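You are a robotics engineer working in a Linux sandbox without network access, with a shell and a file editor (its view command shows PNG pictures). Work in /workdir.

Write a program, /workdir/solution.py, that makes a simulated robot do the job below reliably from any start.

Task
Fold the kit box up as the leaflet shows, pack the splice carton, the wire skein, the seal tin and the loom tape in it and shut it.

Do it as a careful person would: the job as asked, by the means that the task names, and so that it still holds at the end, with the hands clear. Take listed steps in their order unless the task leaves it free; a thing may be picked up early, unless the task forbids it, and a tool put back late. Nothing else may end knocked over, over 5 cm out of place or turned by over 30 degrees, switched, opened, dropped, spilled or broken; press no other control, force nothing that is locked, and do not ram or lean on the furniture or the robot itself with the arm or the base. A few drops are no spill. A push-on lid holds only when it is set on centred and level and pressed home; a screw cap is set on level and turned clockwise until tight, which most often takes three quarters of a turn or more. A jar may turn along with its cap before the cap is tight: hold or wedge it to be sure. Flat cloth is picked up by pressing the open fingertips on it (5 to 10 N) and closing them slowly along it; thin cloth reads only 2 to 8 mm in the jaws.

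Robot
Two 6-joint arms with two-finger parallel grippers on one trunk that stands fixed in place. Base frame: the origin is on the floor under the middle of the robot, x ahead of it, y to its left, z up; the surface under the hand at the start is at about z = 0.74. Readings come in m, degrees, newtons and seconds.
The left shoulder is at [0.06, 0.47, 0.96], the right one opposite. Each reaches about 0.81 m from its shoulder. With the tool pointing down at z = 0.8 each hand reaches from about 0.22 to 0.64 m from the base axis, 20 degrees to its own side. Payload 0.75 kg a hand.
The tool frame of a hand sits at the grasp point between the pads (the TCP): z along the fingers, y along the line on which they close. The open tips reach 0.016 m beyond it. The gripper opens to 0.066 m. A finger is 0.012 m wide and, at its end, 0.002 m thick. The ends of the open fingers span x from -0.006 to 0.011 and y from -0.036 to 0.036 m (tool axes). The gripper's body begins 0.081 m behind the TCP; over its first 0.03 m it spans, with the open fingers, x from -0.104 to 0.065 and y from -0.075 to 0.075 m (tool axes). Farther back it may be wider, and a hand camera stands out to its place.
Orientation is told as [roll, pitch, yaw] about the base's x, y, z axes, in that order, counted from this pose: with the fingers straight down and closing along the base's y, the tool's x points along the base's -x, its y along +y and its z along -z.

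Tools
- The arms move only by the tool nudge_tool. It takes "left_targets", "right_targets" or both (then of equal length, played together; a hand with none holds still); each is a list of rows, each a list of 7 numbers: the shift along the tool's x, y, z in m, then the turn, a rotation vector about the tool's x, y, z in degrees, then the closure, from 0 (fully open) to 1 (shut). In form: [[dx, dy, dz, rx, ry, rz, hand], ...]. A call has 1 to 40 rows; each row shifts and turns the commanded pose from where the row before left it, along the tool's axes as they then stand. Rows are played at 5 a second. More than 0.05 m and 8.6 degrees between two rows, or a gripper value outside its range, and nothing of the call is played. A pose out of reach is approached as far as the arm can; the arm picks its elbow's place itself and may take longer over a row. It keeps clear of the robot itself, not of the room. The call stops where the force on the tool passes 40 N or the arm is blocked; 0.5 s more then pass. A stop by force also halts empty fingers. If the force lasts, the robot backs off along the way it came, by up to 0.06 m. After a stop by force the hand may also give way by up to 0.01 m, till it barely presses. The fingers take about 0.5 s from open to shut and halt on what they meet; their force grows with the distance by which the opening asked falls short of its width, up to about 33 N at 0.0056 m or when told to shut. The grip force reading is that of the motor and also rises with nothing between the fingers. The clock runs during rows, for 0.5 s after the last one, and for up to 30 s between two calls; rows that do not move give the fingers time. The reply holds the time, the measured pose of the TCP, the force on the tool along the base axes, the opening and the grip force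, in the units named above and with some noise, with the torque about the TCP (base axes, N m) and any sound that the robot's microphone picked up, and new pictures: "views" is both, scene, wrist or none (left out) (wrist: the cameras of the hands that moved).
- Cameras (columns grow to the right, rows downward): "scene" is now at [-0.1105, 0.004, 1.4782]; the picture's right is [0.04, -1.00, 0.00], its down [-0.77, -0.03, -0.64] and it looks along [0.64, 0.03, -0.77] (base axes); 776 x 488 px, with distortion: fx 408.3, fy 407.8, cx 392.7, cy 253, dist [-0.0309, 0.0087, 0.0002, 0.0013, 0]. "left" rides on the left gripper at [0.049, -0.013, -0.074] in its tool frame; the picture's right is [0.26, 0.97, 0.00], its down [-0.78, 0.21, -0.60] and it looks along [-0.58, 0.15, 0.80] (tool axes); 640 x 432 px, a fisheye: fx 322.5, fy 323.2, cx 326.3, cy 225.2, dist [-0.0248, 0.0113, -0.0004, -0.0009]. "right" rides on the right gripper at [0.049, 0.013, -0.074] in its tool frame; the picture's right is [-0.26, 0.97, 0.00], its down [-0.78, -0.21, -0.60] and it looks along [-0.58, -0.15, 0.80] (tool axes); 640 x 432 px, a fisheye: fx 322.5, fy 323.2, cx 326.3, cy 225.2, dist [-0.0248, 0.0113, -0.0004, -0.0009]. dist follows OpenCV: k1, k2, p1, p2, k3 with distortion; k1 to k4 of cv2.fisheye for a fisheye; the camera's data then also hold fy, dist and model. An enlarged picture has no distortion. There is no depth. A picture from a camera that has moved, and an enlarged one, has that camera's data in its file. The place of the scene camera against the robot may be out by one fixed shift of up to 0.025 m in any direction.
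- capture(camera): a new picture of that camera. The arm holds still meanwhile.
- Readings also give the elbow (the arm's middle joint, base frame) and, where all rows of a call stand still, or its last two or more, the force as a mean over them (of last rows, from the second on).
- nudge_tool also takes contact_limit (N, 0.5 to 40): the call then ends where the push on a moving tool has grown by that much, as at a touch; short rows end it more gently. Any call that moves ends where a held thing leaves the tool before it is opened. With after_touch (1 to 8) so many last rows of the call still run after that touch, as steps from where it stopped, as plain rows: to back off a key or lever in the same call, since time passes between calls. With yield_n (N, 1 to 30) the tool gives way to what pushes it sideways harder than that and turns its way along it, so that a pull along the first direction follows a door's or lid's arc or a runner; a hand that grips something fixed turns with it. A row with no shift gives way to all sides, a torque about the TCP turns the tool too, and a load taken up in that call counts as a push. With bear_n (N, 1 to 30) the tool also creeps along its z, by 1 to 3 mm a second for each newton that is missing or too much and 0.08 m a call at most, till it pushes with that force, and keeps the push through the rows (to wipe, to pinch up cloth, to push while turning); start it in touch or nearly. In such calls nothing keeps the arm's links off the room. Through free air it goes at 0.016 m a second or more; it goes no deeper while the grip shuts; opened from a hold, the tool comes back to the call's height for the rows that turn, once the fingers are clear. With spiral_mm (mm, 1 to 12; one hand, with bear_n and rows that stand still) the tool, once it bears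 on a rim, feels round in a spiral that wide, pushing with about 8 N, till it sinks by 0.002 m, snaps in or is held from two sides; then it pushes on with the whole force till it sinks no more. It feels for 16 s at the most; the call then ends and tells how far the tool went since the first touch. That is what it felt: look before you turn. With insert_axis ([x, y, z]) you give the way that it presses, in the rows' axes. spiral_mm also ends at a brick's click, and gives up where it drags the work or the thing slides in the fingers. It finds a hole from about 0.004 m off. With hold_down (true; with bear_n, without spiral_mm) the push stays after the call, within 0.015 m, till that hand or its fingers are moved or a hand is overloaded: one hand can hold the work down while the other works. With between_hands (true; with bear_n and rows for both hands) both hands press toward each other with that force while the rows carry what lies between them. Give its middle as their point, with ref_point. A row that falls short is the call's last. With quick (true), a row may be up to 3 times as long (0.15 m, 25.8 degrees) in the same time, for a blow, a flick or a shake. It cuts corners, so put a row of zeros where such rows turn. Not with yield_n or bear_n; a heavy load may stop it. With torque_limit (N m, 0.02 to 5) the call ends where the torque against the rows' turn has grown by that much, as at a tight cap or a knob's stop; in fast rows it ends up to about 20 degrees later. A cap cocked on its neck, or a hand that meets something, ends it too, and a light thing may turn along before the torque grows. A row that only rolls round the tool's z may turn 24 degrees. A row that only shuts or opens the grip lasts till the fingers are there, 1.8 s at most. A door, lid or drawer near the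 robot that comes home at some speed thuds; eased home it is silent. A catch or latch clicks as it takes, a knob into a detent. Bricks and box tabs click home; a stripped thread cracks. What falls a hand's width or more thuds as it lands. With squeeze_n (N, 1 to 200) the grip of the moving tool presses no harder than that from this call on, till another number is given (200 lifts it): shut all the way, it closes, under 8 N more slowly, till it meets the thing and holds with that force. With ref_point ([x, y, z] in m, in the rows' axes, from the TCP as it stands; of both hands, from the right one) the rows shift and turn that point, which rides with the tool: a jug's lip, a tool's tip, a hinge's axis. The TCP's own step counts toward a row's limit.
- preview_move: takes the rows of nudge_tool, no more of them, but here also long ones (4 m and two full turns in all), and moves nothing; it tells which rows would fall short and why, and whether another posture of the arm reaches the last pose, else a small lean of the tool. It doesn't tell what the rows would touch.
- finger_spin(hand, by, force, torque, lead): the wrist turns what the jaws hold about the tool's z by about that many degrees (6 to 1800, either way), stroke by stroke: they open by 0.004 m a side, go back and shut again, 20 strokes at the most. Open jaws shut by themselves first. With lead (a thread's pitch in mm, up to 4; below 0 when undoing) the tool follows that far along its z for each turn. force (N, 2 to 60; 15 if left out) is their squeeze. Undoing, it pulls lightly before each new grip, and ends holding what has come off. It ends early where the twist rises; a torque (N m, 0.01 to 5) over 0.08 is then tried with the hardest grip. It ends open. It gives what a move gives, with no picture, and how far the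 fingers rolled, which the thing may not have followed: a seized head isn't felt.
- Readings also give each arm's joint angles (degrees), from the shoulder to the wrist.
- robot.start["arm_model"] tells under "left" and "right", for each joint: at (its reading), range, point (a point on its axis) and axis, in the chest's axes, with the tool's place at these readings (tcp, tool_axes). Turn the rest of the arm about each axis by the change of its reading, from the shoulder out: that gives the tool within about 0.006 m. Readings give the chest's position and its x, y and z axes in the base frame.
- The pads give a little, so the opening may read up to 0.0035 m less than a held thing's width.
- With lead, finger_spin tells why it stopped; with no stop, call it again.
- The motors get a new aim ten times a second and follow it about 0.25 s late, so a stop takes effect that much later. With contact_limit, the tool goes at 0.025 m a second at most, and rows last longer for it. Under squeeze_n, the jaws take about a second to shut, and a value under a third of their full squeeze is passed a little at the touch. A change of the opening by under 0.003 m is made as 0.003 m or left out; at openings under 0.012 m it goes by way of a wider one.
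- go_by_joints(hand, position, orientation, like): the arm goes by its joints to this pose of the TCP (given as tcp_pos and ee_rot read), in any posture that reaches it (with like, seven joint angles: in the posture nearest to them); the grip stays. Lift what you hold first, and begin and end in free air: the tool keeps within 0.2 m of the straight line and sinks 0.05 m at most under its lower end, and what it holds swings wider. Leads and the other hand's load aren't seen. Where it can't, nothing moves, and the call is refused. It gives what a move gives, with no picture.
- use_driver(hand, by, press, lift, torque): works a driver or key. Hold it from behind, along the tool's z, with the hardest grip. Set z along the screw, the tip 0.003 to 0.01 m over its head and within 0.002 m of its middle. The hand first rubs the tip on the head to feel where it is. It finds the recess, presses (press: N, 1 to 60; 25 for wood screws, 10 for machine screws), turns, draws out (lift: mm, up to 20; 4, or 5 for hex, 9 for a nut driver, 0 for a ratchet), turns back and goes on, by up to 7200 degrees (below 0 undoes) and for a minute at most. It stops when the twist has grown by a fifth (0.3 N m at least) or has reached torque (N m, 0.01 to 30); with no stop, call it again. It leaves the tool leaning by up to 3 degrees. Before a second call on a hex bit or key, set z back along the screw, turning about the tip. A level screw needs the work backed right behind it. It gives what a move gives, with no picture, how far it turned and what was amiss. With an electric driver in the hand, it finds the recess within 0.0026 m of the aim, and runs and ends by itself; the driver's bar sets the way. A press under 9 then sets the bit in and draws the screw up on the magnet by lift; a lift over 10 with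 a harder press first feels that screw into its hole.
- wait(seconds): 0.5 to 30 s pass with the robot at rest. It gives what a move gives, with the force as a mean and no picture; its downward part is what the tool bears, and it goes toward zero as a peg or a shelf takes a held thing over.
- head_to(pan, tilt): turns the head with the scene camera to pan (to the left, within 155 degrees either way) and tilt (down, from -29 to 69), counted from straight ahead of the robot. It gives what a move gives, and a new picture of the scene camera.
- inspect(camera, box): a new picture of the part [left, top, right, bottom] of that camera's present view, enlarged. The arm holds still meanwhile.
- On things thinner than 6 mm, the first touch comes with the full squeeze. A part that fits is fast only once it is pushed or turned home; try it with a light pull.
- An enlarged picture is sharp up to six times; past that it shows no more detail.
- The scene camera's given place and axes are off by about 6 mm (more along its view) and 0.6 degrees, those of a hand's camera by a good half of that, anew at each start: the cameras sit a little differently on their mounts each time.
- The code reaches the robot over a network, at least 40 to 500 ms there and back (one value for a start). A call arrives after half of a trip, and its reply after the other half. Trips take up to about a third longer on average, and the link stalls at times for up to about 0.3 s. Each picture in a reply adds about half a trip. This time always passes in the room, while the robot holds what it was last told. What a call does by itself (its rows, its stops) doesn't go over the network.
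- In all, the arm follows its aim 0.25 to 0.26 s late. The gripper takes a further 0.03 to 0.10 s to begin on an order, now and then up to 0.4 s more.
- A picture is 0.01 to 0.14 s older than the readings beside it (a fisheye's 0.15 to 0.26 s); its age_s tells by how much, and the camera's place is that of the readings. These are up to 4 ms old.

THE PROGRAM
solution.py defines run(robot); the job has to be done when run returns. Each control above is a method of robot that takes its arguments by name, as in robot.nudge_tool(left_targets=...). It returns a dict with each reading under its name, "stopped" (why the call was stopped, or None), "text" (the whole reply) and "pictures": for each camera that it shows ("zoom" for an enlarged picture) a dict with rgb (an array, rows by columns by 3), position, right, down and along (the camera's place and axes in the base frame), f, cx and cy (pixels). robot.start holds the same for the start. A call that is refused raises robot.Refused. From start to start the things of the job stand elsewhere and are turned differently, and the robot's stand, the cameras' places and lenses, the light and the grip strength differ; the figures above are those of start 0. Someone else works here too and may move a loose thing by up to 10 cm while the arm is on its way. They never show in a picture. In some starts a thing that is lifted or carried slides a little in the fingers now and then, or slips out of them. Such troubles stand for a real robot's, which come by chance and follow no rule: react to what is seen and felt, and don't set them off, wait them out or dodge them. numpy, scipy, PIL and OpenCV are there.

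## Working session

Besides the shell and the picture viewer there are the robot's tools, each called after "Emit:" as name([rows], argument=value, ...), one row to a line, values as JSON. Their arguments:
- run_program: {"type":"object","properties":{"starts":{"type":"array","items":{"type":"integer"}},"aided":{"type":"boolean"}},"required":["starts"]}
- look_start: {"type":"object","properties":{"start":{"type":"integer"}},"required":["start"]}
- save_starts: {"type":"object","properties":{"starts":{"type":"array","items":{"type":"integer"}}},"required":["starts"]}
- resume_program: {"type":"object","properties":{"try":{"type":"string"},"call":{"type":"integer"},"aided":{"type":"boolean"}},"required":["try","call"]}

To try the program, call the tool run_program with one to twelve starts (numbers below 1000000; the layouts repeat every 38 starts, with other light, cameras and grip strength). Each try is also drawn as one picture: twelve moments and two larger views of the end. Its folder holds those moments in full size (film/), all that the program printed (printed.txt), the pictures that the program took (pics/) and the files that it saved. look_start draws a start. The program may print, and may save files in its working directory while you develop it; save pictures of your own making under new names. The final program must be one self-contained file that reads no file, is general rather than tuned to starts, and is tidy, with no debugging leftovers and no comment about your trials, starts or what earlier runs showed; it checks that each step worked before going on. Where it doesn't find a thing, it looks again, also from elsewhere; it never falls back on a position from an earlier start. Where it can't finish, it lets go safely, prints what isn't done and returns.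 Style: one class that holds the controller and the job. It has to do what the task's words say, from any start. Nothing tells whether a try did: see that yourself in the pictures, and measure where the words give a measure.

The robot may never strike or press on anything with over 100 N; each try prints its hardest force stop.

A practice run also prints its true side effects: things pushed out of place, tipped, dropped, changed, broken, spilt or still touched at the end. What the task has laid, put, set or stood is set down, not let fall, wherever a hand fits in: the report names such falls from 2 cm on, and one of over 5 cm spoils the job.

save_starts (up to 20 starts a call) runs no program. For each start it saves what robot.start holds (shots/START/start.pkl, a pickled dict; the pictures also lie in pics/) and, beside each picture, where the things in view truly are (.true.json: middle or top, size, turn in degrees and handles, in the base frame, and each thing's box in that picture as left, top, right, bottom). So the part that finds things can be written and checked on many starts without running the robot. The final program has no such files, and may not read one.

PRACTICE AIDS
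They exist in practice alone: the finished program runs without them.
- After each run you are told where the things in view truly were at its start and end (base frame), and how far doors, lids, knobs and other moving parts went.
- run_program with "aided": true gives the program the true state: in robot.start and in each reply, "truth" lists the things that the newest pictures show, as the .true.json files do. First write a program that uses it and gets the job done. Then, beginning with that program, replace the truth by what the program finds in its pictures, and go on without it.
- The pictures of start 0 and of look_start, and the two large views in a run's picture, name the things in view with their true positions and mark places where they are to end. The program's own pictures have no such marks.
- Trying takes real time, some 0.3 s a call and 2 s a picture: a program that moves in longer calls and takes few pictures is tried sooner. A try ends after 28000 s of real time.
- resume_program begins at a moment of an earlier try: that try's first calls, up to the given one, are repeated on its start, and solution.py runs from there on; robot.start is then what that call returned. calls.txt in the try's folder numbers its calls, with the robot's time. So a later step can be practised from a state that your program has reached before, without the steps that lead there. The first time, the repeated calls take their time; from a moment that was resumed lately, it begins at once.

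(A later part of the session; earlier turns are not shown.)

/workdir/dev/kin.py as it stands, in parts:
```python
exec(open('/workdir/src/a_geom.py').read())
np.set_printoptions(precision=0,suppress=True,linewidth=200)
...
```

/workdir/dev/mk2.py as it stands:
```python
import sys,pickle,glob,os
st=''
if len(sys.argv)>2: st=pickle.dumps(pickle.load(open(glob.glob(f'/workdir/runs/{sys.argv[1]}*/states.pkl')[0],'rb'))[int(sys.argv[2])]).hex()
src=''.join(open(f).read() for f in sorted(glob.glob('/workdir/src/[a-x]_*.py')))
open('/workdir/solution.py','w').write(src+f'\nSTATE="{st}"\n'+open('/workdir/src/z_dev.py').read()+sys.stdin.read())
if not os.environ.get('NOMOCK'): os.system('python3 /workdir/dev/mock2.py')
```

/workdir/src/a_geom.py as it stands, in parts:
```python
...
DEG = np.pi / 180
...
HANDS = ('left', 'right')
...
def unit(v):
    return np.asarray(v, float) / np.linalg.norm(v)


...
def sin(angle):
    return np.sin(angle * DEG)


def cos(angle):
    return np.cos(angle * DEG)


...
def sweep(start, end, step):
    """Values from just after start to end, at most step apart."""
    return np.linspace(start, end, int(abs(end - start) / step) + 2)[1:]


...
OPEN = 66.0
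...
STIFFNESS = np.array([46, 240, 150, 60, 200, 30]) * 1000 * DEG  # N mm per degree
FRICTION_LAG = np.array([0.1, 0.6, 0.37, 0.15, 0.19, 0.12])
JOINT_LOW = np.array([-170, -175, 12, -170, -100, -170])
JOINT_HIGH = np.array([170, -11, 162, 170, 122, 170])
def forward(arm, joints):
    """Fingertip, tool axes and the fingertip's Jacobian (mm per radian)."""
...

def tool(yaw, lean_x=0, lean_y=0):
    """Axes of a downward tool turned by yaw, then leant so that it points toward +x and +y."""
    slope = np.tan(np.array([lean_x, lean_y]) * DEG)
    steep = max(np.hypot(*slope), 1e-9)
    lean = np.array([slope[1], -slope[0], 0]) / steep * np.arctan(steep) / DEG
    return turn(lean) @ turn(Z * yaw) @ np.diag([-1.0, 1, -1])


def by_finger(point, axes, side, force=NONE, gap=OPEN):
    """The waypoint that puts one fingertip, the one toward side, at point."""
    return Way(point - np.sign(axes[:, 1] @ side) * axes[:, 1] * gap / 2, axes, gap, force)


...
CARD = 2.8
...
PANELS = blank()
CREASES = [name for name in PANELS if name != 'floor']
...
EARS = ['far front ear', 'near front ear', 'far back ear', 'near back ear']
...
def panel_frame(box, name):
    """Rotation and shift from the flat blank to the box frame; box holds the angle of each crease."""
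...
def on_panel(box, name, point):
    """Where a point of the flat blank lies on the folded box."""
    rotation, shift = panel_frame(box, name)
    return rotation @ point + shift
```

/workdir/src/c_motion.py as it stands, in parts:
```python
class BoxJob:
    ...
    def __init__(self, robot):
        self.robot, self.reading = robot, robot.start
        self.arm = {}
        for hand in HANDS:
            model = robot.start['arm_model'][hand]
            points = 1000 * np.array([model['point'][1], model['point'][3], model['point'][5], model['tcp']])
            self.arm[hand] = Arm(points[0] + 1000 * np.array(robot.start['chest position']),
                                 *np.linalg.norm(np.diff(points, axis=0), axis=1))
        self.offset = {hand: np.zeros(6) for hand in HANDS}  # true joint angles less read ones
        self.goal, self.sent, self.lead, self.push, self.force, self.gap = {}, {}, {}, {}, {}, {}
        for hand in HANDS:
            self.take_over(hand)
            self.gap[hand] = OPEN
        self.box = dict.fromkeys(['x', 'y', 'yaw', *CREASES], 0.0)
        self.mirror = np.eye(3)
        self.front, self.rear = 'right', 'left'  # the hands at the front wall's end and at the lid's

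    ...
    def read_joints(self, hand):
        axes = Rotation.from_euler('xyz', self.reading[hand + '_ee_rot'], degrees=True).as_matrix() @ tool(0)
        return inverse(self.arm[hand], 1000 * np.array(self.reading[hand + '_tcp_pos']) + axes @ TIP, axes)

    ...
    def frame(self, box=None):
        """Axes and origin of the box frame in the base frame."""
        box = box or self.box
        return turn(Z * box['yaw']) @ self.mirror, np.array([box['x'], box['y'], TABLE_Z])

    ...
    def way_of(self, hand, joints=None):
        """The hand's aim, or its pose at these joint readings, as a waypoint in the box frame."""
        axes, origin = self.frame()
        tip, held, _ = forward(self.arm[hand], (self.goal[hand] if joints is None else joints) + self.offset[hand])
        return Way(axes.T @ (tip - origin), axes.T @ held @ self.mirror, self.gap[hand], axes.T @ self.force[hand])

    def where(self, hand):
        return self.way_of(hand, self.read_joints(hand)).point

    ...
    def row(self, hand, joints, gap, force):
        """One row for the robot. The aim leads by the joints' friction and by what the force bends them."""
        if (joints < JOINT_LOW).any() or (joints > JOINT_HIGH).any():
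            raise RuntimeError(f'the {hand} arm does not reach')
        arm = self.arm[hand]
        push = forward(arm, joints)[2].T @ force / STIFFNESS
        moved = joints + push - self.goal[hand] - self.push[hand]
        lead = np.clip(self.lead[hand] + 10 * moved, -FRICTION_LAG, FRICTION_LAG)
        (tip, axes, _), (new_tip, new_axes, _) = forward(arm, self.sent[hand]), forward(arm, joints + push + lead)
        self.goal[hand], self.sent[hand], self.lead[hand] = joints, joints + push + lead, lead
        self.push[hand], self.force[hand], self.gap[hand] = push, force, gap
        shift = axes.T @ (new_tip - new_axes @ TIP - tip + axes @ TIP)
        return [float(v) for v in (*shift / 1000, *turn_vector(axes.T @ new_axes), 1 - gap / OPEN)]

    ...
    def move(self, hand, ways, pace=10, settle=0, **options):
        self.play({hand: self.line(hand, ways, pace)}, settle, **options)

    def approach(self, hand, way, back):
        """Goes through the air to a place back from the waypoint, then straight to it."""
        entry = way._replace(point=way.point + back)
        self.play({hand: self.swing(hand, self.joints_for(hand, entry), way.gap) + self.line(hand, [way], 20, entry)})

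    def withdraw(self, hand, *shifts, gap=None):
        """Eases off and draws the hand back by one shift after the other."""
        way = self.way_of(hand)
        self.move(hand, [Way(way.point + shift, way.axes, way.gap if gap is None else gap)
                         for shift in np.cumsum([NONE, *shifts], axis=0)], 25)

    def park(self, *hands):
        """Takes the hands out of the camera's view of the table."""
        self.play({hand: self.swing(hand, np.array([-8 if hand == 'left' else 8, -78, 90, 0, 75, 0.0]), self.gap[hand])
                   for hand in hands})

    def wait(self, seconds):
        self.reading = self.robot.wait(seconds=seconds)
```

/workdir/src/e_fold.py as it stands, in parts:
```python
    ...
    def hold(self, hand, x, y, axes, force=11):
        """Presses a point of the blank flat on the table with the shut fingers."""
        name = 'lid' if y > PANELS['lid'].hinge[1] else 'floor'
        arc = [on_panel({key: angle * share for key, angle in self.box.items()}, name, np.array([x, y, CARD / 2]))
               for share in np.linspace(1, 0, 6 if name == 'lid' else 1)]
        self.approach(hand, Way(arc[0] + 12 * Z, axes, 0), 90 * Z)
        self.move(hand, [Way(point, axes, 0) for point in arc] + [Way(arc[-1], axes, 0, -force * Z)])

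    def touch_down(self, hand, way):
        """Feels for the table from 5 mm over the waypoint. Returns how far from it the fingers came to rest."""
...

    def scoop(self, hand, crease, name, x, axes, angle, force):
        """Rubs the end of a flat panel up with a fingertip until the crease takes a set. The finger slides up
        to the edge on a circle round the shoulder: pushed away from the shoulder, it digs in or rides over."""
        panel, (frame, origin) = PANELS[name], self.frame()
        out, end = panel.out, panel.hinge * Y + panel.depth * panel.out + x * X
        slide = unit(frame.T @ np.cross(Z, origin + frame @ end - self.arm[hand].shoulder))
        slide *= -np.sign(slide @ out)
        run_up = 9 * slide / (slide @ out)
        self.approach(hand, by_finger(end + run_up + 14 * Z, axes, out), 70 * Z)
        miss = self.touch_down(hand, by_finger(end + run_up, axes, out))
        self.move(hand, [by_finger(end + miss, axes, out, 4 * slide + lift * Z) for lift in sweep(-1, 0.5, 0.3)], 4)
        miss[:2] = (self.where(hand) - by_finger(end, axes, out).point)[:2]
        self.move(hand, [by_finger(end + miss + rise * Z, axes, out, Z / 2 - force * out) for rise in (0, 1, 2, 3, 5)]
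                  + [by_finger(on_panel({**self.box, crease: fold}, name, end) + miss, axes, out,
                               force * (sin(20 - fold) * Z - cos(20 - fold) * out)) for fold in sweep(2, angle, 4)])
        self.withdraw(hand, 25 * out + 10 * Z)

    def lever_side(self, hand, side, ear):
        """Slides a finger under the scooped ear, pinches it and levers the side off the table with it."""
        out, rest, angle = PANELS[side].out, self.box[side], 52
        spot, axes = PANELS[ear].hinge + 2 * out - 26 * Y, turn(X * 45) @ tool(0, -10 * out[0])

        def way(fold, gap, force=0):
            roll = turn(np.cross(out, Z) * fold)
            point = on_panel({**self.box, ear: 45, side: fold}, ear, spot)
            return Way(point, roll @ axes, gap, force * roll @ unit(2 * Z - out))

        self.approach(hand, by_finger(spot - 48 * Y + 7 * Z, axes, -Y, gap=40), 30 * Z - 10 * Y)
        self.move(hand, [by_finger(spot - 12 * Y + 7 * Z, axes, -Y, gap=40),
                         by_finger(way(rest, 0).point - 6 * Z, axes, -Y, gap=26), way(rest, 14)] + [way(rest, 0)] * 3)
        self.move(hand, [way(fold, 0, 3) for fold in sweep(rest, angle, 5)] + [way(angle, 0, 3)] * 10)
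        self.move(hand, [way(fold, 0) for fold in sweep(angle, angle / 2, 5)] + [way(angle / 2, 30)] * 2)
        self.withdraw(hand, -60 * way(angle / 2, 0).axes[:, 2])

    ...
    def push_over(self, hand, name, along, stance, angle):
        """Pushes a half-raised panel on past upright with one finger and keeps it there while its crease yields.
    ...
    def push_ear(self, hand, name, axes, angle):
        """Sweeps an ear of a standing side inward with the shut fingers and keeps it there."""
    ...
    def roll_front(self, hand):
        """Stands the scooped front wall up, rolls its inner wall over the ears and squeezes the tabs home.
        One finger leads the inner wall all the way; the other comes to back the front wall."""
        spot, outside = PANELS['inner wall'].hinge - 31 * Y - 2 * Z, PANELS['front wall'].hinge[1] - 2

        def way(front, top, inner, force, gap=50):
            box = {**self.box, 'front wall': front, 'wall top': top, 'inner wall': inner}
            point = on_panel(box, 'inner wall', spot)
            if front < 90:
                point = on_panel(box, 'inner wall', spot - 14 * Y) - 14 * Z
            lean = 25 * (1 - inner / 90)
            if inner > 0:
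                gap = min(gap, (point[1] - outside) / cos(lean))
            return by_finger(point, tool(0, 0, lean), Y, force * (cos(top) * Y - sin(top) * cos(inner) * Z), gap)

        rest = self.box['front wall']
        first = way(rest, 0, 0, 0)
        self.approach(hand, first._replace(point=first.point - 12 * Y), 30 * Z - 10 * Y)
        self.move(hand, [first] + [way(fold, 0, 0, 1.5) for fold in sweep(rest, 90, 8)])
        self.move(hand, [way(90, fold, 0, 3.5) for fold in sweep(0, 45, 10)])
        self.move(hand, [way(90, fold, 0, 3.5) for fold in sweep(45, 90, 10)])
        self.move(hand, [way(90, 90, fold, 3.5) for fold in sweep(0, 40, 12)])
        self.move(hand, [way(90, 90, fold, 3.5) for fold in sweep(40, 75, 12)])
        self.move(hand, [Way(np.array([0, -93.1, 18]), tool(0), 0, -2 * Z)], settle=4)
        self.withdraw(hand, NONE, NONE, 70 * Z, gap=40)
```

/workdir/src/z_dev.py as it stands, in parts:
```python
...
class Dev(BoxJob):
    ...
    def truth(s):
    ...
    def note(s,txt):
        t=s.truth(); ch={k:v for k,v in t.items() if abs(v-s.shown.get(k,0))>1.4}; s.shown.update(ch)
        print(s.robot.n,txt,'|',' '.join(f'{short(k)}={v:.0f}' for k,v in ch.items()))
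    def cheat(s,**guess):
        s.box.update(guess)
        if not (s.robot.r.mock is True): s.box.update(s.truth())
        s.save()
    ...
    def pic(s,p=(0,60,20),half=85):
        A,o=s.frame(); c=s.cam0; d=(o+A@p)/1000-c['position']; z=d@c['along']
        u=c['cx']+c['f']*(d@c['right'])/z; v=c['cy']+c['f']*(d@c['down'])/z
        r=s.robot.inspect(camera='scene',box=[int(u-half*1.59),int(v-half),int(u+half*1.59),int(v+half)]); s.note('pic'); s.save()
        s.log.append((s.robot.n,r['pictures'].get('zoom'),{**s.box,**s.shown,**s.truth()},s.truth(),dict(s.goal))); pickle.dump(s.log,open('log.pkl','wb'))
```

```bash
cd /workdir; python3 - <<'E'
p='src/a_geom.py'; s=open(p).read()
s=s.replace("FRICTION_LAG = np.array([0.1, 0.6, 0.37, 0.15, 0.19, 0.12])\n","")
s=s.replace('''def tool(yaw,''','''def lag(arm, joints, sense):
    """How far each joint trails its aim, by friction and sag; sense is the way it last went, from -1 to 1."""
    reach = arm.upper * cos(joints[1]) + arm.fore * cos(joints[1] + joints[2])
    return sense * (0.12, reach / 600, 0.35, 0.22, 0.28, 0.14) + (0, (290 - reach) / 420, 0, 0, 0, 0)


def tool(yaw,''')
open(p,'w').write(s)
p='src/c_motion.py'; s=open(p).read()
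s=s.replace("""        lead = np.clip(self.lead[hand] + 10 * moved, -FRICTION_LAG, FRICTION_LAG)
        (tip, axes, _), (new_tip, new_axes, _) = forward(arm, self.sent[hand]), forward(arm, joints + push + lead)
        self.goal[hand], self.sent[hand], self.lead[hand] = joints, joints + push + lead, lead
""","""        sense = np.clip(self.sense[hand] + 15 * moved, -1, 1)
        aim = joints + push + lag(arm, joints, sense)
        (tip, axes, _), (new_tip, new_axes, _) = forward(arm, self.sent[hand]), forward(arm, aim)
        self.goal[hand], self.sent[hand], self.sense[hand] = joints, aim, sense
""").replace("self.lead","self.sense")
open(p,'w').write(s)
p='src/e_fold.py'; s=open(p).read()
s=s.replace("""        self.move(hand, [by_finger(end + miss + rise * Z, axes, out, Z / 2 - force * out) for rise in (0, 1, 2, 3, 5)]
                  + [by_finger(on_panel({**self.box, crease: fold}, name, end) + miss, axes, out,
                               force * (sin(20 - fold) * Z - cos(20 - fold) * out)) for fold in sweep(2, angle, 4)])
""","""
        def way(fold):
            rotation, shift = panel_frame({**self.box, crease: fold}, name)
            return by_finger(rotation @ (end - CARD / 2 * Z) + shift + miss, axes, out,
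                             rotation @ (min(fold / 12, 1.3) * Z - force * out))

        for part in ([0, 0, 1, 2], [4, 6, 9], [12, 15], [18, 21], sweep(21, angle, 5)):
            self.move(hand, [way(fold) for fold in part]); self.trace(hand, name, end)
""")
open(p,'w').write(s)
open('src/z_dev.py','a').write('''    def trace(s,h,name,pt,side=None):
        t=s.truth(); b={**s.box,**s.shown,**t}; w=s.way_of(h,s.read_joints(h)); side=PANELS[name].out if side is None else side
        tip=w.point+np.sign(w.axes[:,1]@side)*s.reading[h+'_finger_gap']*500*w.axes[:,1]
        A,o=s.frame(); A2,o2=s.frame(b); tip=A2.T@(o+A@tip-o2); R,sh=panel_frame(b,name); o=[x for x in HANDS if x!=h][0]
        print('   %.1f'%b[name],'tip in panel',R.T@(tip-sh)-pt,'other F',s.reading[o+'_wrist_force'])
''')
E
cat > dev/s_sides.py <<'E'
def run(robot):
    j=Dev(robot,23); j.box.update(j.truth()); F,B=j.front,j.rear
    j.park(*HANDS); j.pic(); j.cheat()
    for s,n in((1,'far'),(-1,'near')):
        side,ear=n+' side',n+' front ear'
        j.hold(B,-s*15,25,tool(70,10,-27))
        j.cheat()
        j.scoop(F,ear,ear,s*111+4,tool(0,0,12),54,5); j.cheat(**{ear:24}); assert j.box[ear]>10
        j.verbose=s<0
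        j.lever_side(F,side,ear); j.cheat(**{ear:23,side:25})
        j.push_over(F,side,-70*Y,[(55,-s*90,-s*6,18+7*s),(88,-s*18,0,8),(120,-s*18,0,8),(145,-s*35,0,5)],148)
        j.withdraw(B,100*Z); j.park(F); j.cheat(**{ear:0,side:86}); j.verbose=True
    j.park(B); j.pic((0,0,20),60); j.cheat()
E
python3 dev/mk2.py < dev/s_sides.py
```

```text
mock okWARN 48 ['lever_side', 'move'] {'table': 9}  [array([ 23., -37.,  95.,  60.,  68.,   4.])]
```

Emit:
run_program(starts=[23], aided=true)

```text
start 23: the program ran to its end; ended at 135 s after 60 calls; force stops 0; side effects: none; picture: runs/045_start23/film.png
truly, at the start (base frame, m): kit box middle [0.432, -0.057, 0.741], turned -1.0 degrees; splice carton middle [0.453, -0.357, 0.75], turned 33.0 degrees; kit box inside top [0.432, -0.056, 0.743], turned -1.0 degrees; wire skein middle [0.481, 0.477, 0.749], turned 26.0 degrees; seal tin middle [0.55, -0.429, 0.749], turned 114.0 degrees; loom tape middle [0.636, -0.446, 0.749], turned 163.0 degrees; kit box left back ear middle [0.319, 0.066, 0.741], turned to 0.0 degrees (shut 90.0, open 0.0); kit box back wall middle [0.435, 0.063, 0.741], turned to -0.0 degrees (shut 90.0, open 0.0); kit box left side middle [0.316, -0.054, 0.741], turned to 0.0 degrees (shut 90.0, open 0.0); kit box inner wall middle [0.427, -0.232, 0.741], turned to 0.0 degrees (shut 90.0, open 0.0); kit box left lid wing middle [0.332, 0.185, 0.741], turned to 0.0 degrees (shut 90.0, open 0.0); kit box wall top middle [0.428, -0.206, 0.741], turned to -0.0 degrees (shut 90.0, open 0.0); kit box lid middle [0.438, 0.179, 0.741], turned to 0.0 degrees (shut 90.0, open 0.0); kit box left front ear middle [0.313, -0.177, 0.741], turned to -0.0 degrees (shut 90.0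, open 0.0); kit box front wall middle [0.429, -0.178, 0.741], turned to -0.0 degrees (shut 90.0, open 0.0); kit box right back ear middle [0.55, 0.06, 0.741], turned to 0.0 degrees (shut 90.0, open 0.0)
truly, at the end (base frame, m): kit box middle [0.43, -0.056, 0.742], turned -2.0 degrees; splice carton middle [0.453, -0.357, 0.75], turned 33.0 degrees; kit box inside top [0.43, -0.054, 0.743], turned -2.0 degrees; wire skein middle [0.481, 0.477, 0.749], turned 26.0 degrees; seal tin middle [0.55, -0.429, 0.749], turned 114.0 degrees; loom tape middle [0.636, -0.446, 0.749], turned 163.0 degrees; kit box lid flap middle [0.442, 0.291, 0.741], turned to 0.0 degrees (shut 90.0, open 0.0); kit box inner wall middle [0.423, -0.231, 0.742], turned to 0.0 degrees (shut 90.0, open 0.0); kit box wall top middle [0.424, -0.204, 0.742], turned to -0.0 degrees (shut 90.0, open 0.0); kit box right front ear middle [0.52, -0.182, 0.765], turned to 3.4 degrees (shut 90.0, open 0.0); kit box left front ear middle [0.33, -0.175, 0.765], turned to -3.4 degrees (shut 90.0, open 0.0); kit box front wall middle [0.425, -0.177, 0.742], turned to 0.0 degrees (shut 90.0, open 0.0); kit box lid middle [0.438, 0.18, 0.741], turned to 0.0 degrees (shut 90.0, open 0.0); kit box left lid wing middle [0.333, 0.187, 0.742], turned to 0.0 degrees (shut 90.0, open 0.0); kit box right lid wing middle [0.544, 0.18, 0.742], turned to 0.0 degrees (shut 90.0, open 0.0); kit box left back ear middle [0.337, 0.068, 0.765], turned to -7.5 degrees (shut 90.0, open 0.0)
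truly, parts that move: kit box left back ear turns from 90 (shut) to 0 (open) degrees: 0 at the start, -20.8 to 0 on the way, -7.5 at the end; kit box back wall turns from 90 (shut) to 0 (open) degrees: -0 at the start, -0 to -0 on the way, -0 at the end; kit box left side turns from 90 (shut) to 0 (open) degrees: 0 at the start, 0 to 143.6 on the way, 83.9 at the end; kit box inner wall turns from 90 (shut) to 0 (open) degrees: 0 at the start, 0 to 0 on the way, 0 at the end; kit box left lid wing turns from 90 (shut) to 0 (open) degrees: 0 at the start, 0 to 0 on the way, 0 at the end; kit box wall top turns from 90 (shut) to 0 (open) degrees: -0 at the start, -0 to -0 on the way, -0 at the end; kit box lid turns from 90 (shut) to 0 (open) degrees: 0 at the start, 0 to 0 on the way, 0 at the end; kit box left front ear turns from 90 (shut) to 0 (open) degrees: -0 at the start, -22.2 to 52.9 on the way, -3.4 at the end
2 pic | X=432 Y=-57 YA=-1
4 hold l -16,26,1 e-1,1,-1 F4,-6,14 g0.0 | 
6 touch_ r 121,-127,11 e1,2,-1 F1,0,1 g66.1 | 
7 touch_ r 121,-127,11 e1,2,0 F0,0,1 g66.1 | 
8 scoop r 116,-115,11 e0,3,1 F6,-3,-2 g66.1 | ffE=2
9 scoop r 117,-114,13 e1,1,0 F1,-5,-2 g66.1 | Y=-56
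   3.0 tip in panel [1.4 3.4 1.4] other F [0.6, 0.1, 15.7]
10 scoop r 117,-113,21 e1,2,1 F2,-6,-1 g66.1 | ffE=12
   11.6 tip in panel [1.4 3.1 1.8] other F [1.3, -0.5, 16.2]
11 scoop r 117,-111,28 e1,3,2 F2,-5,-1 g66.1 | ffE=19
   18.6 tip in panel [1.2 2.7 2.2] other F [0.4, 0.1, 15.8]
12 scoop r 117,-108,36 e1,4,4 F3,-5,0 g66.1 | ffE=26
   26.2 tip in panel [1.3 2.1 2.5] other F [0.0, -1.1, 15.8]
13 scoop r 115,-90,58 e-1,2,-2 F-2,-5,4 g66.1 | ffE=52 fS=2
   52.5 tip in panel [1.  0.6 4.1] other F [2.1, -1.4, 15.2]
32 hold l 14,27,1 e-1,2,-1 F4,-4,15 g0.0 | fS=79 ffE=3 X=428 Y=-57
34 touch_ r -96,-130,11 e1,-1,-1 F1,0,1 g65.9 | 
35 touch_ r -96,-130,10 e1,-1,0 F0,1,1 g65.9 | 
36 scoop r -107,-121,8 e-2,0,-2 F2,-4,-3 g66.1 | 
37 scoop r -107,-120,10 e0,1,-2 F-1,-6,-2 g66.1 | nfE=2
   1.7 tip in panel [ 1.9 -1.7  0.2] other F [0.9, -0.2, 17.5]
38 scoop r -107,-119,18 e0,1,-1 F-1,-5,-2 g66.1 | nfE=10
   9.5 tip in panel [ 1.9 -1.6 -0. ] other F [1.5, -0.4, 18.2]
39 scoop r -108,-117,24 e-1,2,-2 F0,-6,-2 g66.1 | nfE=16
   15.5 tip in panel [ 1.8 -1.5 -0.3] other F [0.9, 1.2, 17.9]
40 scoop r -108,-115,30 e0,2,-1 F-1,-5,-1 g66.1 | nfE=22
   22.2 tip in panel [ 1.9 -1.8 -0.8] other F [1.2, 0.0, 17.6]
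41 scoop r -108,-96,56 e-1,1,-3 F1,-2,-1 g66.1 | nfE=53
   52.9 tip in panel [ 1.4 -1.5 -1.4] other F [0.8, -1.0, 17.4]
44 lever_ r -118,-112,19 e1,-1,-1 F2,2,0 g1.8 | nfE=44
45 lever_ r -91,-108,37 e3,3,3 F-5,1,3 g1.8 | nS=52 Y=-55
46 lever_ r -105,-111,29 e3,0,0 F2,1,-2 g29.9 | nfE=27 nS=25
49 push_o r -94,-73,25 e3,-3,-3 F-4,1,-4 g56.3 | nfE=23 nS=43
50 push_o r -90,-91,32 e0,1,-1 F-5,-1,-2 g56.2 | nS=75
51 push_o r -79,-94,34 e3,2,0 F-6,0,2 g56.3 | nfE=-0 nS=100
52 push_o r -64,-94,29 e3,2,1 F-6,0,5 g56.3 | nS=122
53 push_o r -51,-93,23 e-1,0,3 F-8,-6,15 g56.2 | nfE=-6 nS=139 nbE=-7
55 push_o r -86,-98,34 e4,-1,0 F3,0,0 g56.0 | nfE=-4 nS=93
60 pic | X=430
```

```bash
cd /workdir; python3 - <<'E'
p='src/e_fold.py'; s=open(p).read()
s=s.replace("""        for part in ([0, 0, 1, 2], [4, 6, 9], [12, 15], [18, 21], sweep(21, angle, 5)):
            self.move(hand, [way(fold) for fold in part]); self.trace(hand, name, end)
""","""        lever = DEG * (end - PANELS[crease].hinge) @ out
        self.move(hand, [way(rise / lever) for rise in (0, 0, 1, 2, 4, 6, 9, 12, 15, *sweep(15, angle * lever, 5))], settle=3)
        self.trace(hand, name, end)
""")
open(p,'w').write(s)
E
python3 dev/mk2.py 045 60 <<'E'
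def run(robot):
    j=Dev(robot,23); F,B=j.front,j.rear; j.box.update({'far side':79,'near side':84})
    j.hold(B,0,35,tool(70,10,-27)); j.cheat()
    for n in EARS[:2]:
        j.push_ear(F,n,tool(0,0,8),145); j.cheat(**{n:85}); j.note('rest')
    j.withdraw(B,100*Z); j.park(B)
    j.hold(F,0,-50,tool(-70,10,25)); j.cheat()
    for n,a in zip(EARS[2:],(tool(0,12,-15),tool(0,0,-10))):
        j.push_ear(B,n,a,145); j.cheat(**{n:85}); j.note('rest')
    j.withdraw(F,100*Z); j.park(F,B); j.pic((0,0,20),60); j.cheat()
    j.hold(B,0,35,tool(70,10,-27)); j.cheat()
    j.scoop(F,'front wall','inner wall',0,tool(0,0,12),60,5); j.cheat(**{'front wall':28}); j.note('rest')
    j.park(F); j.pic((0,-50,20),60); j.cheat()
E
```

```text
mock ok
```

Emit:
resume_program(try="runs/045_start23", call=60, aided=true)

```text
start 23: the program ran to its end; ended at 245 s after 41 calls; force stops 0; side effects: rk box is still touched; picture: runs/046_start23/film.png
truly, at the start (base frame, m): kit box middle [0.432, -0.057, 0.741], turned -1.0 degrees; splice carton middle [0.453, -0.357, 0.75], turned 33.0 degrees; kit box inside top [0.432, -0.056, 0.743], turned -1.0 degrees; wire skein middle [0.481, 0.477, 0.749], turned 26.0 degrees; seal tin middle [0.55, -0.429, 0.749], turned 114.0 degrees; loom tape middle [0.636, -0.446, 0.749], turned 163.0 degrees; kit box left back ear middle [0.319, 0.066, 0.741], turned to 0.0 degrees (shut 90.0, open 0.0); kit box back wall middle [0.435, 0.063, 0.741], turned to -0.0 degrees (shut 90.0, open 0.0); kit box left side middle [0.316, -0.054, 0.741], turned to 0.0 degrees (shut 90.0, open 0.0); kit box inner wall middle [0.427, -0.232, 0.741], turned to 0.0 degrees (shut 90.0, open 0.0); kit box left lid wing middle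 [0.332, 0.185, 0.741], turned to 0.0 degrees (shut 90.0, open 0.0); kit box wall top middle [0.428, -0.206, 0.741], turned to -0.0 degrees (shut 90.0, open 0.0); kit box lid middle [0.438, 0.179, 0.741], turned to 0.0 degrees (shut 90.0, open 0.0); kit box left front ear middle [0.313, -0.177, 0.741], turned to -0.0 degrees (shut 90.0, open 0.0); kit box front wall middle [0.429, -0.178, 0.741], turned to -0.0 degrees (shut 90.0, open 0.0); kit box right back ear middle [0.55, 0.06, 0.741], turned to 0.0 degrees (shut 90.0, open 0.0)
truly, at the end (base frame, m): kit box middle [0.429, -0.052, 0.741], turned -2.0 degrees; splice carton middle [0.453, -0.357, 0.75], turned 33.0 degrees; kit box inside top [0.429, -0.051, 0.743], turned -2.0 degrees; wire skein middle [0.481, 0.477, 0.749], turned 26.0 degrees; seal tin middle [0.55, -0.429, 0.749], turned 114.0 degrees; loom tape middle [0.636, -0.446, 0.749], turned 163.0 degrees; kit box back wall middle [0.434, 0.068, 0.742], turned to 0.0 degrees (shut 90.0, open 0.0); kit box left back ear middle [0.361, 0.047, 0.772], turned to 82.7 degrees (shut 90.0, open 0.0); kit box right back ear middle [0.507, 0.045, 0.772], turned to 75.7 degrees (shut 90.0, open 0.0); kit box left side middle [0.331, -0.048, 0.765], turned to 74.9 degrees (shut 90.0, open 0.0); kit box right side middle [0.528, -0.056, 0.765], turned to 72.7 degrees (shut 90.0, open 0.0); kit box left front ear middle [0.356, -0.144, 0.772], turned to 87.4 degrees (shut 90.0, open 0.0); kit box right front ear middle [0.496, -0.152, 0.773], turned to 82.2 degrees (shut 90.0, open 0.0); kit box front wall middle [0.424, -0.173, 0.742], turned to 0.5 degrees (shut 90.0, open 0.0); kit box wall top middle [0.423, -0.2, 0.742], turned to -0.4 degrees (shut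 90.0, open 0.0); kit box lid middle [0.438, 0.184, 0.742], turned to -0.0 degrees (shut 90.0, open 0.0)
truly, parts that move: kit box left back ear turns from 90 (shut) to 0 (open) degrees: 0 at the start, -20.8 to 142.2 on the way, 82.7 at the end; kit box back wall turns from 90 (shut) to 0 (open) degrees: -0 at the start, -0 to -0 on the way, 0 at the end; kit box left side turns from 90 (shut) to 0 (open) degrees: 0 at the start, 0 to 143.6 on the way, 74.9 at the end; kit box inner wall turns from 90 (shut) to 0 (open) degrees: 0 at the start, -0.2 to 0 on the way, -0.2 at the end; kit box left lid wing turns from 90 (shut) to 0 (open) degrees: 0 at the start, 0 to 0 on the way, 0 at the end; kit box wall top turns from 90 (shut) to 0 (open) degrees: -0 at the start, -0.4 to -0 on the way, -0.4 at the end; kit box lid turns from 90 (shut) to 0 (open) degrees: 0 at the start, 0 to 0 on the way, -0 at the end; kit box left front ear turns from 90 (shut) to 0 (open) degrees: -0 at the start, -22.2 to 151.7 on the way, 87.4 at the end
62 hold l -3,35,2 e-3,0,-1 F3,-4,13 g0.0 | nS=84
64 push_e r 75,-73,42 e4,-1,1 F-4,-3,2 g0.0 | ffE=141 fS=85
66 push_e r 74,-117,39 e-1,1,-1 F-3,-2,0 g0.0 | ffE=82 fS=78
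67 rest | 
69 push_e r -71,-70,37 e-2,2,-2 F-2,-3,2 g0.0 | nfE=152 nS=82
71 push_e r -69,-118,36 e2,1,-3 F2,1,-2 g0.0 | nfE=87 nS=79
72 rest | 
76 hold r 4,-52,6 e4,-2,4 F4,3,18 g0.0 | 
78 push_e l 73,76,45 e1,4,4 F-4,4,1 g0.0 | fbE=129 fS=73
80 push_e l 75,118,41 e-1,0,0 F0,0,0 g0.0 | fbE=76
81 rest | 
83 push_e l -77,70,43 e-6,-2,2 F-1,4,1 g0.0 | nbE=142 nS=75
85 push_e l -76,119,43 e-2,1,3 F2,-3,-1 g0.0 | nbE=83
86 rest | 
89 pic | 
91 hold l -3,34,1 e-3,-1,-2 F4,-3,16 g0.0 | 
93 touch_ r 6,-173,13 e0,1,1 F1,0,1 g65.9 | 
94 touch_ r 6,-173,11 e0,0,0 F0,0,1 g65.9 | 
95 touch_ r 6,-173,9 e1,1,0 F0,0,1 g65.9 | Y=-54
96 touch_ r 6,-173,9 e1,1,2 F-1,-2,8 g66.1 | 
97 scoop r -1,-161,9 e-2,2,0 F-1,-7,-1 g66.1 | 
98 scoop r -11,-103,92 e-10,10,-4 F-3,-2,0 g65.9 | Y=-52
   -0.2 tip in panel [-9.  59.7 84. ] other F [1.0, -1.2, 17.3]
99 rest | 
101 pic |
```

```bash
cd /workdir; python3 dev/mk2.py 046 97 <<'E'
def run(robot):
    j=Dev(robot,23); F,B=j.front,j.rear
    name='inner wall'; crease='front wall'; panel=PANELS[name]; out=panel.out; axes=tool(0,0,12); force=6.5
    end=panel.hinge*Y+panel.depth*out
    j.move(B,[j.way_of(B)._replace(force=-14*Z-3*Y)])
    miss=j.way_of(F).point-by_finger(end,axes,out).point
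    miss[:2]=(j.where(F)-by_finger(end,axes,out).point)[:2]
    def way(fold):
        rotation, shift = panel_frame({**j.box, crease: fold}, name)
        return by_finger(rotation @ (end - CARD / 2 * Z) + shift + miss, axes, out, rotation @ (min(fold / 7, 2.4) * Z - force * out))
    j.trace(F,name,end)
    for part in ([0,0,1,2],[4,6,9],[12,15,18],[21,24,27],[31,35,39],[44,49,54,60],[66,72,78,84,90,96]):
        j.move(F,[way(r/1.745) for r in part]); j.trace(F,name,end)
    j.wait(2); j.withdraw(F,25*out+10*Z); j.cheat(**{crease:25}); j.note('rest')
E
```

```text
mock okWARN 98 ['move'] {'box': 10} near back ear [array([-50., -28.,  63., -20.,  29., -97.])]
```

Emit:
resume_program(try="runs/046_start23", call=97, aided=true)

```text
start 23: the program ran to its end; ended at 249 s after 10 calls; force stops 0; side effects: rk box is still touched; picture: runs/047_start23/film.png
truly, at the start (base frame, m): kit box middle [0.432, -0.057, 0.741], turned -1.0 degrees; splice carton middle [0.453, -0.357, 0.75], turned 33.0 degrees; kit box inside top [0.432, -0.056, 0.743], turned -1.0 degrees; wire skein middle [0.481, 0.477, 0.749], turned 26.0 degrees; seal tin middle [0.55, -0.429, 0.749], turned 114.0 degrees; loom tape middle [0.636, -0.446, 0.749], turned 163.0 degrees; kit box left back ear middle [0.319, 0.066, 0.741], turned to 0.0 degrees (shut 90.0, open 0.0); kit box back wall middle [0.435, 0.063, 0.741], turned to -0.0 degrees (shut 90.0, open 0.0); kit box left side middle [0.316, -0.054, 0.741], turned to 0.0 degrees (shut 90.0, open 0.0); kit box inner wall middle [0.427, -0.232, 0.741], turned to 0.0 degrees (shut 90.0, open 0.0); kit box left lid wing middle [0.332, 0.185, 0.741], turned to 0.0 degrees (shut 90.0, open 0.0); kit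 box wall top middle [0.428, -0.206, 0.741], turned to -0.0 degrees (shut 90.0, open 0.0); kit box lid middle [0.438, 0.179, 0.741], turned to 0.0 degrees (shut 90.0, open 0.0); kit box left front ear middle [0.313, -0.177, 0.741], turned to -0.0 degrees (shut 90.0, open 0.0); kit box front wall middle [0.429, -0.178, 0.741], turned to -0.0 degrees (shut 90.0, open 0.0); kit box right back ear middle [0.55, 0.06, 0.741], turned to 0.0 degrees (shut 90.0, open 0.0)
truly, at the end (base frame, m): kit box middle [0.429, -0.052, 0.741], turned -2.0 degrees; splice carton middle [0.453, -0.357, 0.75], turned 33.0 degrees; kit box inside top [0.429, -0.05, 0.743], turned -2.0 degrees; wire skein middle [0.481, 0.477, 0.749], turned 26.0 degrees; seal tin middle [0.55, -0.429, 0.749], turned 114.0 degrees; loom tape middle [0.636, -0.446, 0.749], turned 163.0 degrees; kit box back wall middle [0.433, 0.069, 0.741], turned to 0.0 degrees (shut 90.0, open 0.0); kit box left back ear middle [0.361, 0.048, 0.772], turned to 82.7 degrees (shut 90.0, open 0.0); kit box right back ear middle [0.506, 0.046, 0.772], turned to 75.7 degrees (shut 90.0, open 0.0); kit box left side middle [0.331, -0.048, 0.765], turned to 74.9 degrees (shut 90.0, open 0.0); kit box wall top middle [0.423, -0.199, 0.745], turned to -1.5 degrees (shut 90.0, open 0.0); kit box right side middle [0.528, -0.055, 0.765], turned to 72.7 degrees (shut 90.0, open 0.0); kit box inner wall middle [0.422, -0.226, 0.746], turned to -1.1 degrees (shut 90.0, open 0.0); kit box front wall middle [0.424, -0.172, 0.743], turned to 3.9 degrees (shut 90.0, open 0.0); kit box left front ear middle [0.356, -0.143, 0.772], turned to 87.4 degrees (shut 90.0, open 0.0); kit box right front ear middle [0.496, -0.151, 0.773], turned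 to 82.2 degrees (shut 90.0, open 0.0)
truly, parts that move: kit box left back ear turns from 90 (shut) to 0 (open) degrees: 0 at the start, -7.5 to 142.2 on the way, 82.7 at the end; kit box back wall turns from 90 (shut) to 0 (open) degrees: -0 at the start, -0 to -0 on the way, 0 at the end; kit box left side turns from 90 (shut) to 0 (open) degrees: 0 at the start, 0 to 83.9 on the way, 74.9 at the end; kit box inner wall turns from 90 (shut) to 0 (open) degrees: 0 at the start, -1.1 to 12.8 on the way, -1.1 at the end; kit box left lid wing turns from 90 (shut) to 0 (open) degrees: 0 at the start, 0 to 0 on the way, 0 at the end; kit box wall top turns from 90 (shut) to 0 (open) degrees: -0 at the start, -1.5 to 14.1 on the way, -1.5 at the end; kit box lid turns from 90 (shut) to 0 (open) degrees: 0 at the start, 0 to 0 on the way, -0 at the end; kit box left front ear turns from 90 (shut) to 0 (open) degrees: -0 at the start, -3.4 to 151.7 on the way, 87.4 at the end
98 run l -3,36,1 e-3,1,-2 F3,1,17 g0.0 | Y=-52
   -0.0 tip in panel [0.6 0.9 0.9] other F [3.1, 1.1, 17.4]
99 run r 0,-161,10 e1,1,-1 F0,-8,-3 g66.1 | 
   -0.0 tip in panel [0.3 0.6 0.4] other F [1.8, 3.7, 20.8]
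100 run r 0,-160,18 e1,1,0 F1,-9,-2 g66.1 | iW=2 wT=2 fW=3
   2.0 tip in panel [0.2 0.6 0.6] other F [1.1, 3.3, 20.3]
101 run r 0,-159,27 e1,1,0 F1,-8,-2 g66.1 | iW=5 wT=5 fW=6
   4.6 tip in panel [0.2 0.6 0.8] other F [2.0, 3.2, 20.4]
102 run r -1,-156,36 e0,2,0 F0,-9,0 g66.1 | iW=8 wT=9 fW=8
   8.3 tip in panel [-0.1  0.5  0.9] other F [1.4, 3.6, 19.9]
103 run r -1,-151,48 e0,4,1 F1,-8,0 g66.1 | iW=12 wT=13 fW=11
   11.9 tip in panel [ 0.4 -0.2  0.9] other F [2.2, 2.6, 20.0]
104 run r -2,-139,67 e-1,5,1 F2,-6,0 g66.1 | fW=23
   12.8 tip in panel [-0.1 -0.2  1.6] other F [1.3, 3.2, 20.0]
105 run r -15,-104,87 e-14,16,-4 F-2,-2,-1 g65.9 | fW=4 wT=-2 iW=-1
   -1.1 tip in panel [-12.8  55.5  75.8] other F [1.7, 2.4, 19.2]
107 rest |
```

```bash
cd /workdir; python3 - <<'E'
p='src/e_fold.py'; s=open(p).read()
a=s.index("    def scoop("); b=s.index("    def lever_side(")
s=s[:a]+'''    def scoop(self, hand, crease, name, x, axes, rise, force, lift):
        """Rubs the end of a flat panel up with a fingertip until the crease takes a set. The finger slides up
        to the edge on a circle round the shoulder: pushed away from the shoulder, it digs in or rides over."""
        panel, (frame, origin) = PANELS[name], self.frame()
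        out, end = panel.out, panel.hinge * Y + panel.depth * panel.out + x * X
        slide = unit(frame.T @ np.cross(Z, origin + frame @ end - self.arm[hand].shoulder))
        slide *= -np.sign(slide @ out)
        run_up = 9 * slide / (slide @ out)
        self.approach(hand, by_finger(end + run_up + 14 * Z, axes, out), 70 * Z)
        miss = self.touch_down(hand, by_finger(end + run_up, axes, out))
        self.move(hand, [by_finger(end + miss, axes, out, 4 * slide + up * Z) for up in sweep(-1, 0.5, 0.3)], 4)
        miss[:2] = (self.where(hand) - by_finger(end, axes, out).point)[:2]

        def way(arc, share=1.0):
            fold = arc / ((end - PANELS[crease].hinge) @ out) / DEG
            rotation, shift = panel_frame({**dict.fromkeys(CREASES, 0), crease: fold}, name)
            return by_finger(rotation @ (end - CARD / 2 * Z) + shift + miss, axes, out,
                             share * rotation @ (min(arc / 25, 1) * lift * Z - force * out))

        self.move(hand, [way(arc) for arc in (0, 0, 1, 2, 4, 6, 9, 12, 15, *sweep(15, rise, 5))], settle=8)
        self.trace(hand, name, end)
        self.move(hand, [way(rise * (1 + 2 * share) / 3, share) for share in sweep(1, 0, 0.2)])
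        self.withdraw(hand, 20 * out)

'''+s[b:]
open(p,'w').write(s)
E
python3 dev/mk2.py 046 89 <<'E'
def run(robot):
    j=Dev(robot,23); F,B=j.front,j.rear
    j.hold(B,0,25,tool(70,10,-27),13); j.cheat(); j.verbose=False
    j.scoop(F,'front wall','inner wall',0,tool(0,0,12),62,6.5,2.4); j.cheat(**{'front wall':12}); j.note('rest'); j.verbose=True
    j.roll_front(F)
    j.withdraw(B,100*Z); j.park(F,B); j.pic((0,-50,20),50); j.cheat()
E
```

```text
mock okWARN 91 ['hold', 'move'] {'box': 5} near back ear [array([ -50.,  -27.,   60.,  -18.,   30., -100.])]
WARN 106 ['roll_front', 'move'] {'hh': 20}  [array([ 42., -36.,  71.,  -3.,  58.,  44.])]
WARN 107 ['roll_front', 'withdraw'] {'hh': 20}  [array([ 42., -43.,  69.,  -3.,  67.,  44.])]
WARN 108 ['withdraw', 'move'] {'hh': 20, 'box': 5} near back ear [array([ -50.,  -37.,   59.,  -14.,   41., -105.])]
```

```bash
cd /workdir; python3 dev/mk2.py 046 89 <<'E'
def run(robot):
    j=Dev(robot,23); F,B=j.front,j.rear
    j.hold(B,0,55,tool(70,10,-22),13); j.cheat(); j.verbose=False
    j.scoop(F,'front wall','inner wall',0,tool(0,0,12),62,6.5,2.4); j.cheat(**{'front wall':12}); j.note('rest'); j.verbose=True
    j.roll_front(F)
    j.withdraw(B,100*Z); j.park(F,B); j.pic((0,-50,20),50); j.cheat()
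E
```

```text
mock ok
```

Emit:
resume_program(try="runs/046_start23", call=89, aided=true)

```text
start 23: the program crashed; ended at 245 s after 12 calls; force stops 1, the hardest at 65 N; side effects: rk box is still touched; picture: runs/048_start23/film.png
truly, at the start (base frame, m): kit box middle [0.432, -0.057, 0.741], turned -1.0 degrees; splice carton middle [0.453, -0.357, 0.75], turned 33.0 degrees; kit box inside top [0.432, -0.056, 0.743], turned -1.0 degrees; wire skein middle [0.481, 0.477, 0.749], turned 26.0 degrees; seal tin middle [0.55, -0.429, 0.749], turned 114.0 degrees; loom tape middle [0.636, -0.446, 0.749], turned 163.0 degrees; kit box left back ear middle [0.319, 0.066, 0.741], turned to 0.0 degrees (shut 90.0, open 0.0); kit box back wall middle [0.435, 0.063, 0.741], turned to -0.0 degrees (shut 90.0, open 0.0); kit box left side middle [0.316, -0.054, 0.741], turned to 0.0 degrees (shut 90.0, open 0.0); kit box inner wall middle [0.427, -0.232, 0.741], turned to 0.0 degrees (shut 90.0, open 0.0); kit box left lid wing middle [0.332, 0.185, 0.741], turned to 0.0 degrees (shut 90.0, open 0.0); kit box wall top middle [0.428, -0.206, 0.741], turned to -0.0 degrees (shut 90.0, open 0.0); kit box lid middle [0.438, 0.179, 0.741], turned to 0.0 degrees (shut 90.0, open 0.0); kit box left front ear middle [0.313, -0.177, 0.741], turned to -0.0 degrees (shut 90.0, open 0.0); kit box front wall middle [0.429, -0.178, 0.741], turned to -0.0 degrees (shut 90.0, open 0.0); kit box right back ear middle [0.55, 0.06, 0.741], turned to 0.0 degrees (shut 90.0, open 0.0)
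truly, at the end (base frame, m): kit box middle [0.43, -0.053, 0.741], turned -2.0 degrees; splice carton middle [0.453, -0.357, 0.75], turned 33.0 degrees; kit box inside top [0.43, -0.051, 0.743], turned -2.0 degrees; wire skein middle [0.481, 0.477, 0.749], turned 26.0 degrees; seal tin middle [0.55, -0.429, 0.749], turned 114.0 degrees; loom tape middle [0.636, -0.446, 0.749], turned 163.0 degrees; kit box back wall middle [0.435, 0.068, 0.741], turned to 0.0 degrees (shut 90.0, open 0.0); kit box inner wall middle [0.424, -0.228, 0.745], turned to -1.0 degrees (shut 90.0, open 0.0); kit box left back ear middle [0.362, 0.046, 0.772], turned to 82.7 degrees (shut 90.0, open 0.0); kit box right back ear middle [0.507, 0.045, 0.772], turned to 75.7 degrees (shut 90.0, open 0.0); kit box wall top middle [0.425, -0.201, 0.745], turned to -1.5 degrees (shut 90.0, open 0.0); kit box left side middle [0.333, -0.049, 0.765], turned to 74.9 degrees (shut 90.0, open 0.0); kit box right side middle [0.529, -0.056, 0.765], turned to 72.7 degrees (shut 90.0, open 0.0); kit box front wall middle [0.426, -0.173, 0.743], turned to 3.7 degrees (shut 90.0, open 0.0); kit box right front ear middle [0.498, -0.152, 0.773], turned to 82.2 degrees (shut 90.0, open 0.0); kit box left front ear middle [0.358, -0.145, 0.772], turned to 87.4 degrees (shut 90.0, open 0.0)
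truly, parts that move: kit box left back ear turns from 90 (shut) to 0 (open) degrees: 0 at the start, -7.5 to 142.2 on the way, 82.7 at the end; kit box back wall turns from 90 (shut) to 0 (open) degrees: -0 at the start, -0 to -0 on the way, 0 at the end; kit box left side turns from 90 (shut) to 0 (open) degrees: 0 at the start, 0 to 83.9 on the way, 74.9 at the end; kit box inner wall turns from 90 (shut) to 0 (open) degrees: 0 at the start, -1 to 0 on the way, -1 at the end; kit box left lid wing turns from 90 (shut) to 0 (open) degrees: 0 at the start, 0 to 0 on the way, 0 at the end; kit box wall top turns from 90 (shut) to 0 (open) degrees: -0 at the start, -1.5 to -0 on the way, -1.5 at the end; kit box lid turns from 90 (shut) to 0 (open) degrees: 0 at the start, 0 to 0 on the way, -0 at the end; kit box left front ear turns from 90 (shut) to 0 (open) degrees: -0 at the start, -3.4 to 151.7 on the way, 87.4 at the end
91 hold l -5,55,1 e-5,0,-1 F0,-1,18 g0.0 | 
   -1.0 tip in panel [-13.5  39.7  58. ] other F [-0.7, 0.5, 20.4]
100 rest | wT=-2 fW=4 Y=-52
101 approa r 3,-235,14 e0,0,0 F-1,1,4 g49.5 !!['stops so far: 1, the hardest at 65 N', 'stopped in row 6 (right hand): the force on the tool passed its limit at 65 N (the readings are from after the stop); the commanded pose is now the measured one'] | 
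Traceback (most recent call last):
  File "solution.py", line 525, in run
    j.roll_front(F)
    ~~~~~~~~~~~~^^^
  File "solution.py", line 440, in roll_front
    self.approach(hand, first._replace(point=first.point - 12 * Y), 30 * Z - 10 * Y)
    ~~~~~~~~~~~~~^^^^^^^^^^^^^^^^^^^^^^^^^^^^^^^^^^^^^^^^^^^^^^^^^^^^^^^^^^^^^^^^^^^
  File "solution.py", line 290, in approach
    self.play({hand: self.swing(hand, self.joints_for(hand, entry), way.gap) + self.line(hand, [way], 20, entry)})
    ~~~~~~~~~^^^^^^^^^^^^^^^^^^^^^^^^^^^^^^^^^^^^^^^^^^^^^^^^^^^^^^^^^^^^^^^^^^^^^^^^^^^^^^^^^^^^^^^^^^^^^^^^^^^^^
  File "solution.py", line 498, in play
    try: super().play(paths,settle,**kw)
         ~~~~~~~~~~~~^^^^^^^^^^^^^^^^^^^
  File "solution.py", line 282, in play
    raise RuntimeError(f'a move was cut short ({self.reading["stopped"]})')
RuntimeError: a move was cut short (stopped in row 6 (right hand): the force on the tool passed its limit at 65 N (the readings are from after the stop); the commanded pose is now the measured one)
```

```bash
cd /workdir; python3 - <<'E'
p='src/e_fold.py'; s=open(p).read()
a=s.index("    def scoop("); b=s.index("        def way(arc")
s=s[:a]+'''    def slide_to_end(self, hand, name, x, axes):
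        """Slides a fingertip along the table up to the end of a panel. It goes on a circle round the shoulder:
        pushed away from the shoulder, it digs in or rides over. Returns that end, and how far off it was met."""
        panel, (frame, origin) = PANELS[name], self.frame()
        out, end = panel.out, panel.hinge * Y + panel.depth * panel.out + x * X
        slide = unit(frame.T @ np.cross(Z, origin + frame @ end - self.arm[hand].shoulder))
        slide *= -np.sign(slide @ out)
        run_up = 9 * slide / (slide @ out)
        self.approach(hand, by_finger(end + run_up + 14 * Z, axes, out), 70 * Z)
        miss = self.touch_down(hand, by_finger(end + run_up, axes, out))
        self.move(hand, [by_finger(end + miss, axes, out, 4 * slide + up * Z) for up in sweep(-1, 0.5, 0.3)], 4)
        miss[:2] = (self.where(hand) - by_finger(end, axes, out).point)[:2]
        return end, miss

    def scoop(self, hand, crease, name, x, axes, rise, force, lift):
        """Rubs the end of a flat panel up with a fingertip until the crease takes a set."""
        out, (end, miss) = PANELS[name].out, self.slide_to_end(hand, name, x, axes)

'''+s[b:]
a=s.index("        def way(front, top, inner"); b=s.index("        self.move(hand, [way(90, fold, 0, 3.5) for fold in sweep(0, 45")
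s=s[:a]+'''        end, miss = self.slide_to_end(hand, 'inner wall', 0, tool(0, 0, 25))

        def way(front, top, inner, force, gap=OPEN):
            box = {**self.box, 'front wall': front, 'wall top': top, 'inner wall': inner}
            point = on_panel(box, 'inner wall', spot)
            if front < 90:
                point = on_panel(box, 'inner wall', end) - (CARD / 2 + 14 * sin(front)) * Z + miss * cos(front)
            lean = 25 * (1 - inner / 90)
            if inner > 0:
                gap = min(gap, (point[1] - outside) / cos(lean))
            return by_finger(point, tool(0, 0, lean), -Y, force * (cos(top) * Y - sin(top) * cos(inner) * Z), gap)

        self.move(hand, [way(fold, 0, 0, 3) for fold in sweep(0, 45, 5)])
        self.move(hand, [way(fold, 0, 0, 3) for fold in sweep(45, 90, 8)])
'''+s[b:]
open(p,'w').write(s)
E
sed -n '/def roll_front/,$p' src/e_fold.py
```

```text
    def roll_front(self, hand):
        """Stands the scooped front wall up, rolls its inner wall over the ears and squeezes the tabs home.
        One finger leads the inner wall all the way; the other comes to back the front wall."""
        spot, outside = PANELS['inner wall'].hinge - 31 * Y - 2 * Z, PANELS['front wall'].hinge[1] - 2

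        end, miss = self.slide_to_end(hand, 'inner wall', 0, tool(0, 0, 25))

        def way(front, top, inner, force, gap=OPEN):
            box = {**self.box, 'front wall': front, 'wall top': top, 'inner wall': inner}
            point = on_panel(box, 'inner wall', spot)
            if front < 90:
                point = on_panel(box, 'inner wall', end) - (CARD / 2 + 14 * sin(front)) * Z + miss * cos(front)
            lean = 25 * (1 - inner / 90)
            if inner > 0:
                gap = min(gap, (point[1] - outside) / cos(lean))
            return by_finger(point, tool(0, 0, lean), -Y, force * (cos(top) * Y - sin(top) * cos(inner) * Z), gap)

        self.move(hand, [way(fold, 0, 0, 3) for fold in sweep(0, 45, 5)])
        self.move(hand, [way(fold, 0, 0, 3) for fold in sweep(45, 90, 8)])
        self.move(hand, [way(90, fold, 0, 3.5) for fold in sweep(0, 45, 10)])
        self.move(hand, [way(90, fold, 0, 3.5) for fold in sweep(45, 90, 10)])
        self.move(hand, [way(90, 90, fold, 3.5) for fold in sweep(0, 40, 12)])
        self.move(hand, [way(90, 90, fold, 3.5) for fold in sweep(40, 75, 12)])
        self.move(hand, [Way(np.array([0, -93.1, 18]), tool(0), 0, -2 * Z)], settle=4)
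        self.withdraw(hand, NONE, NONE, 70 * Z, gap=40)
```

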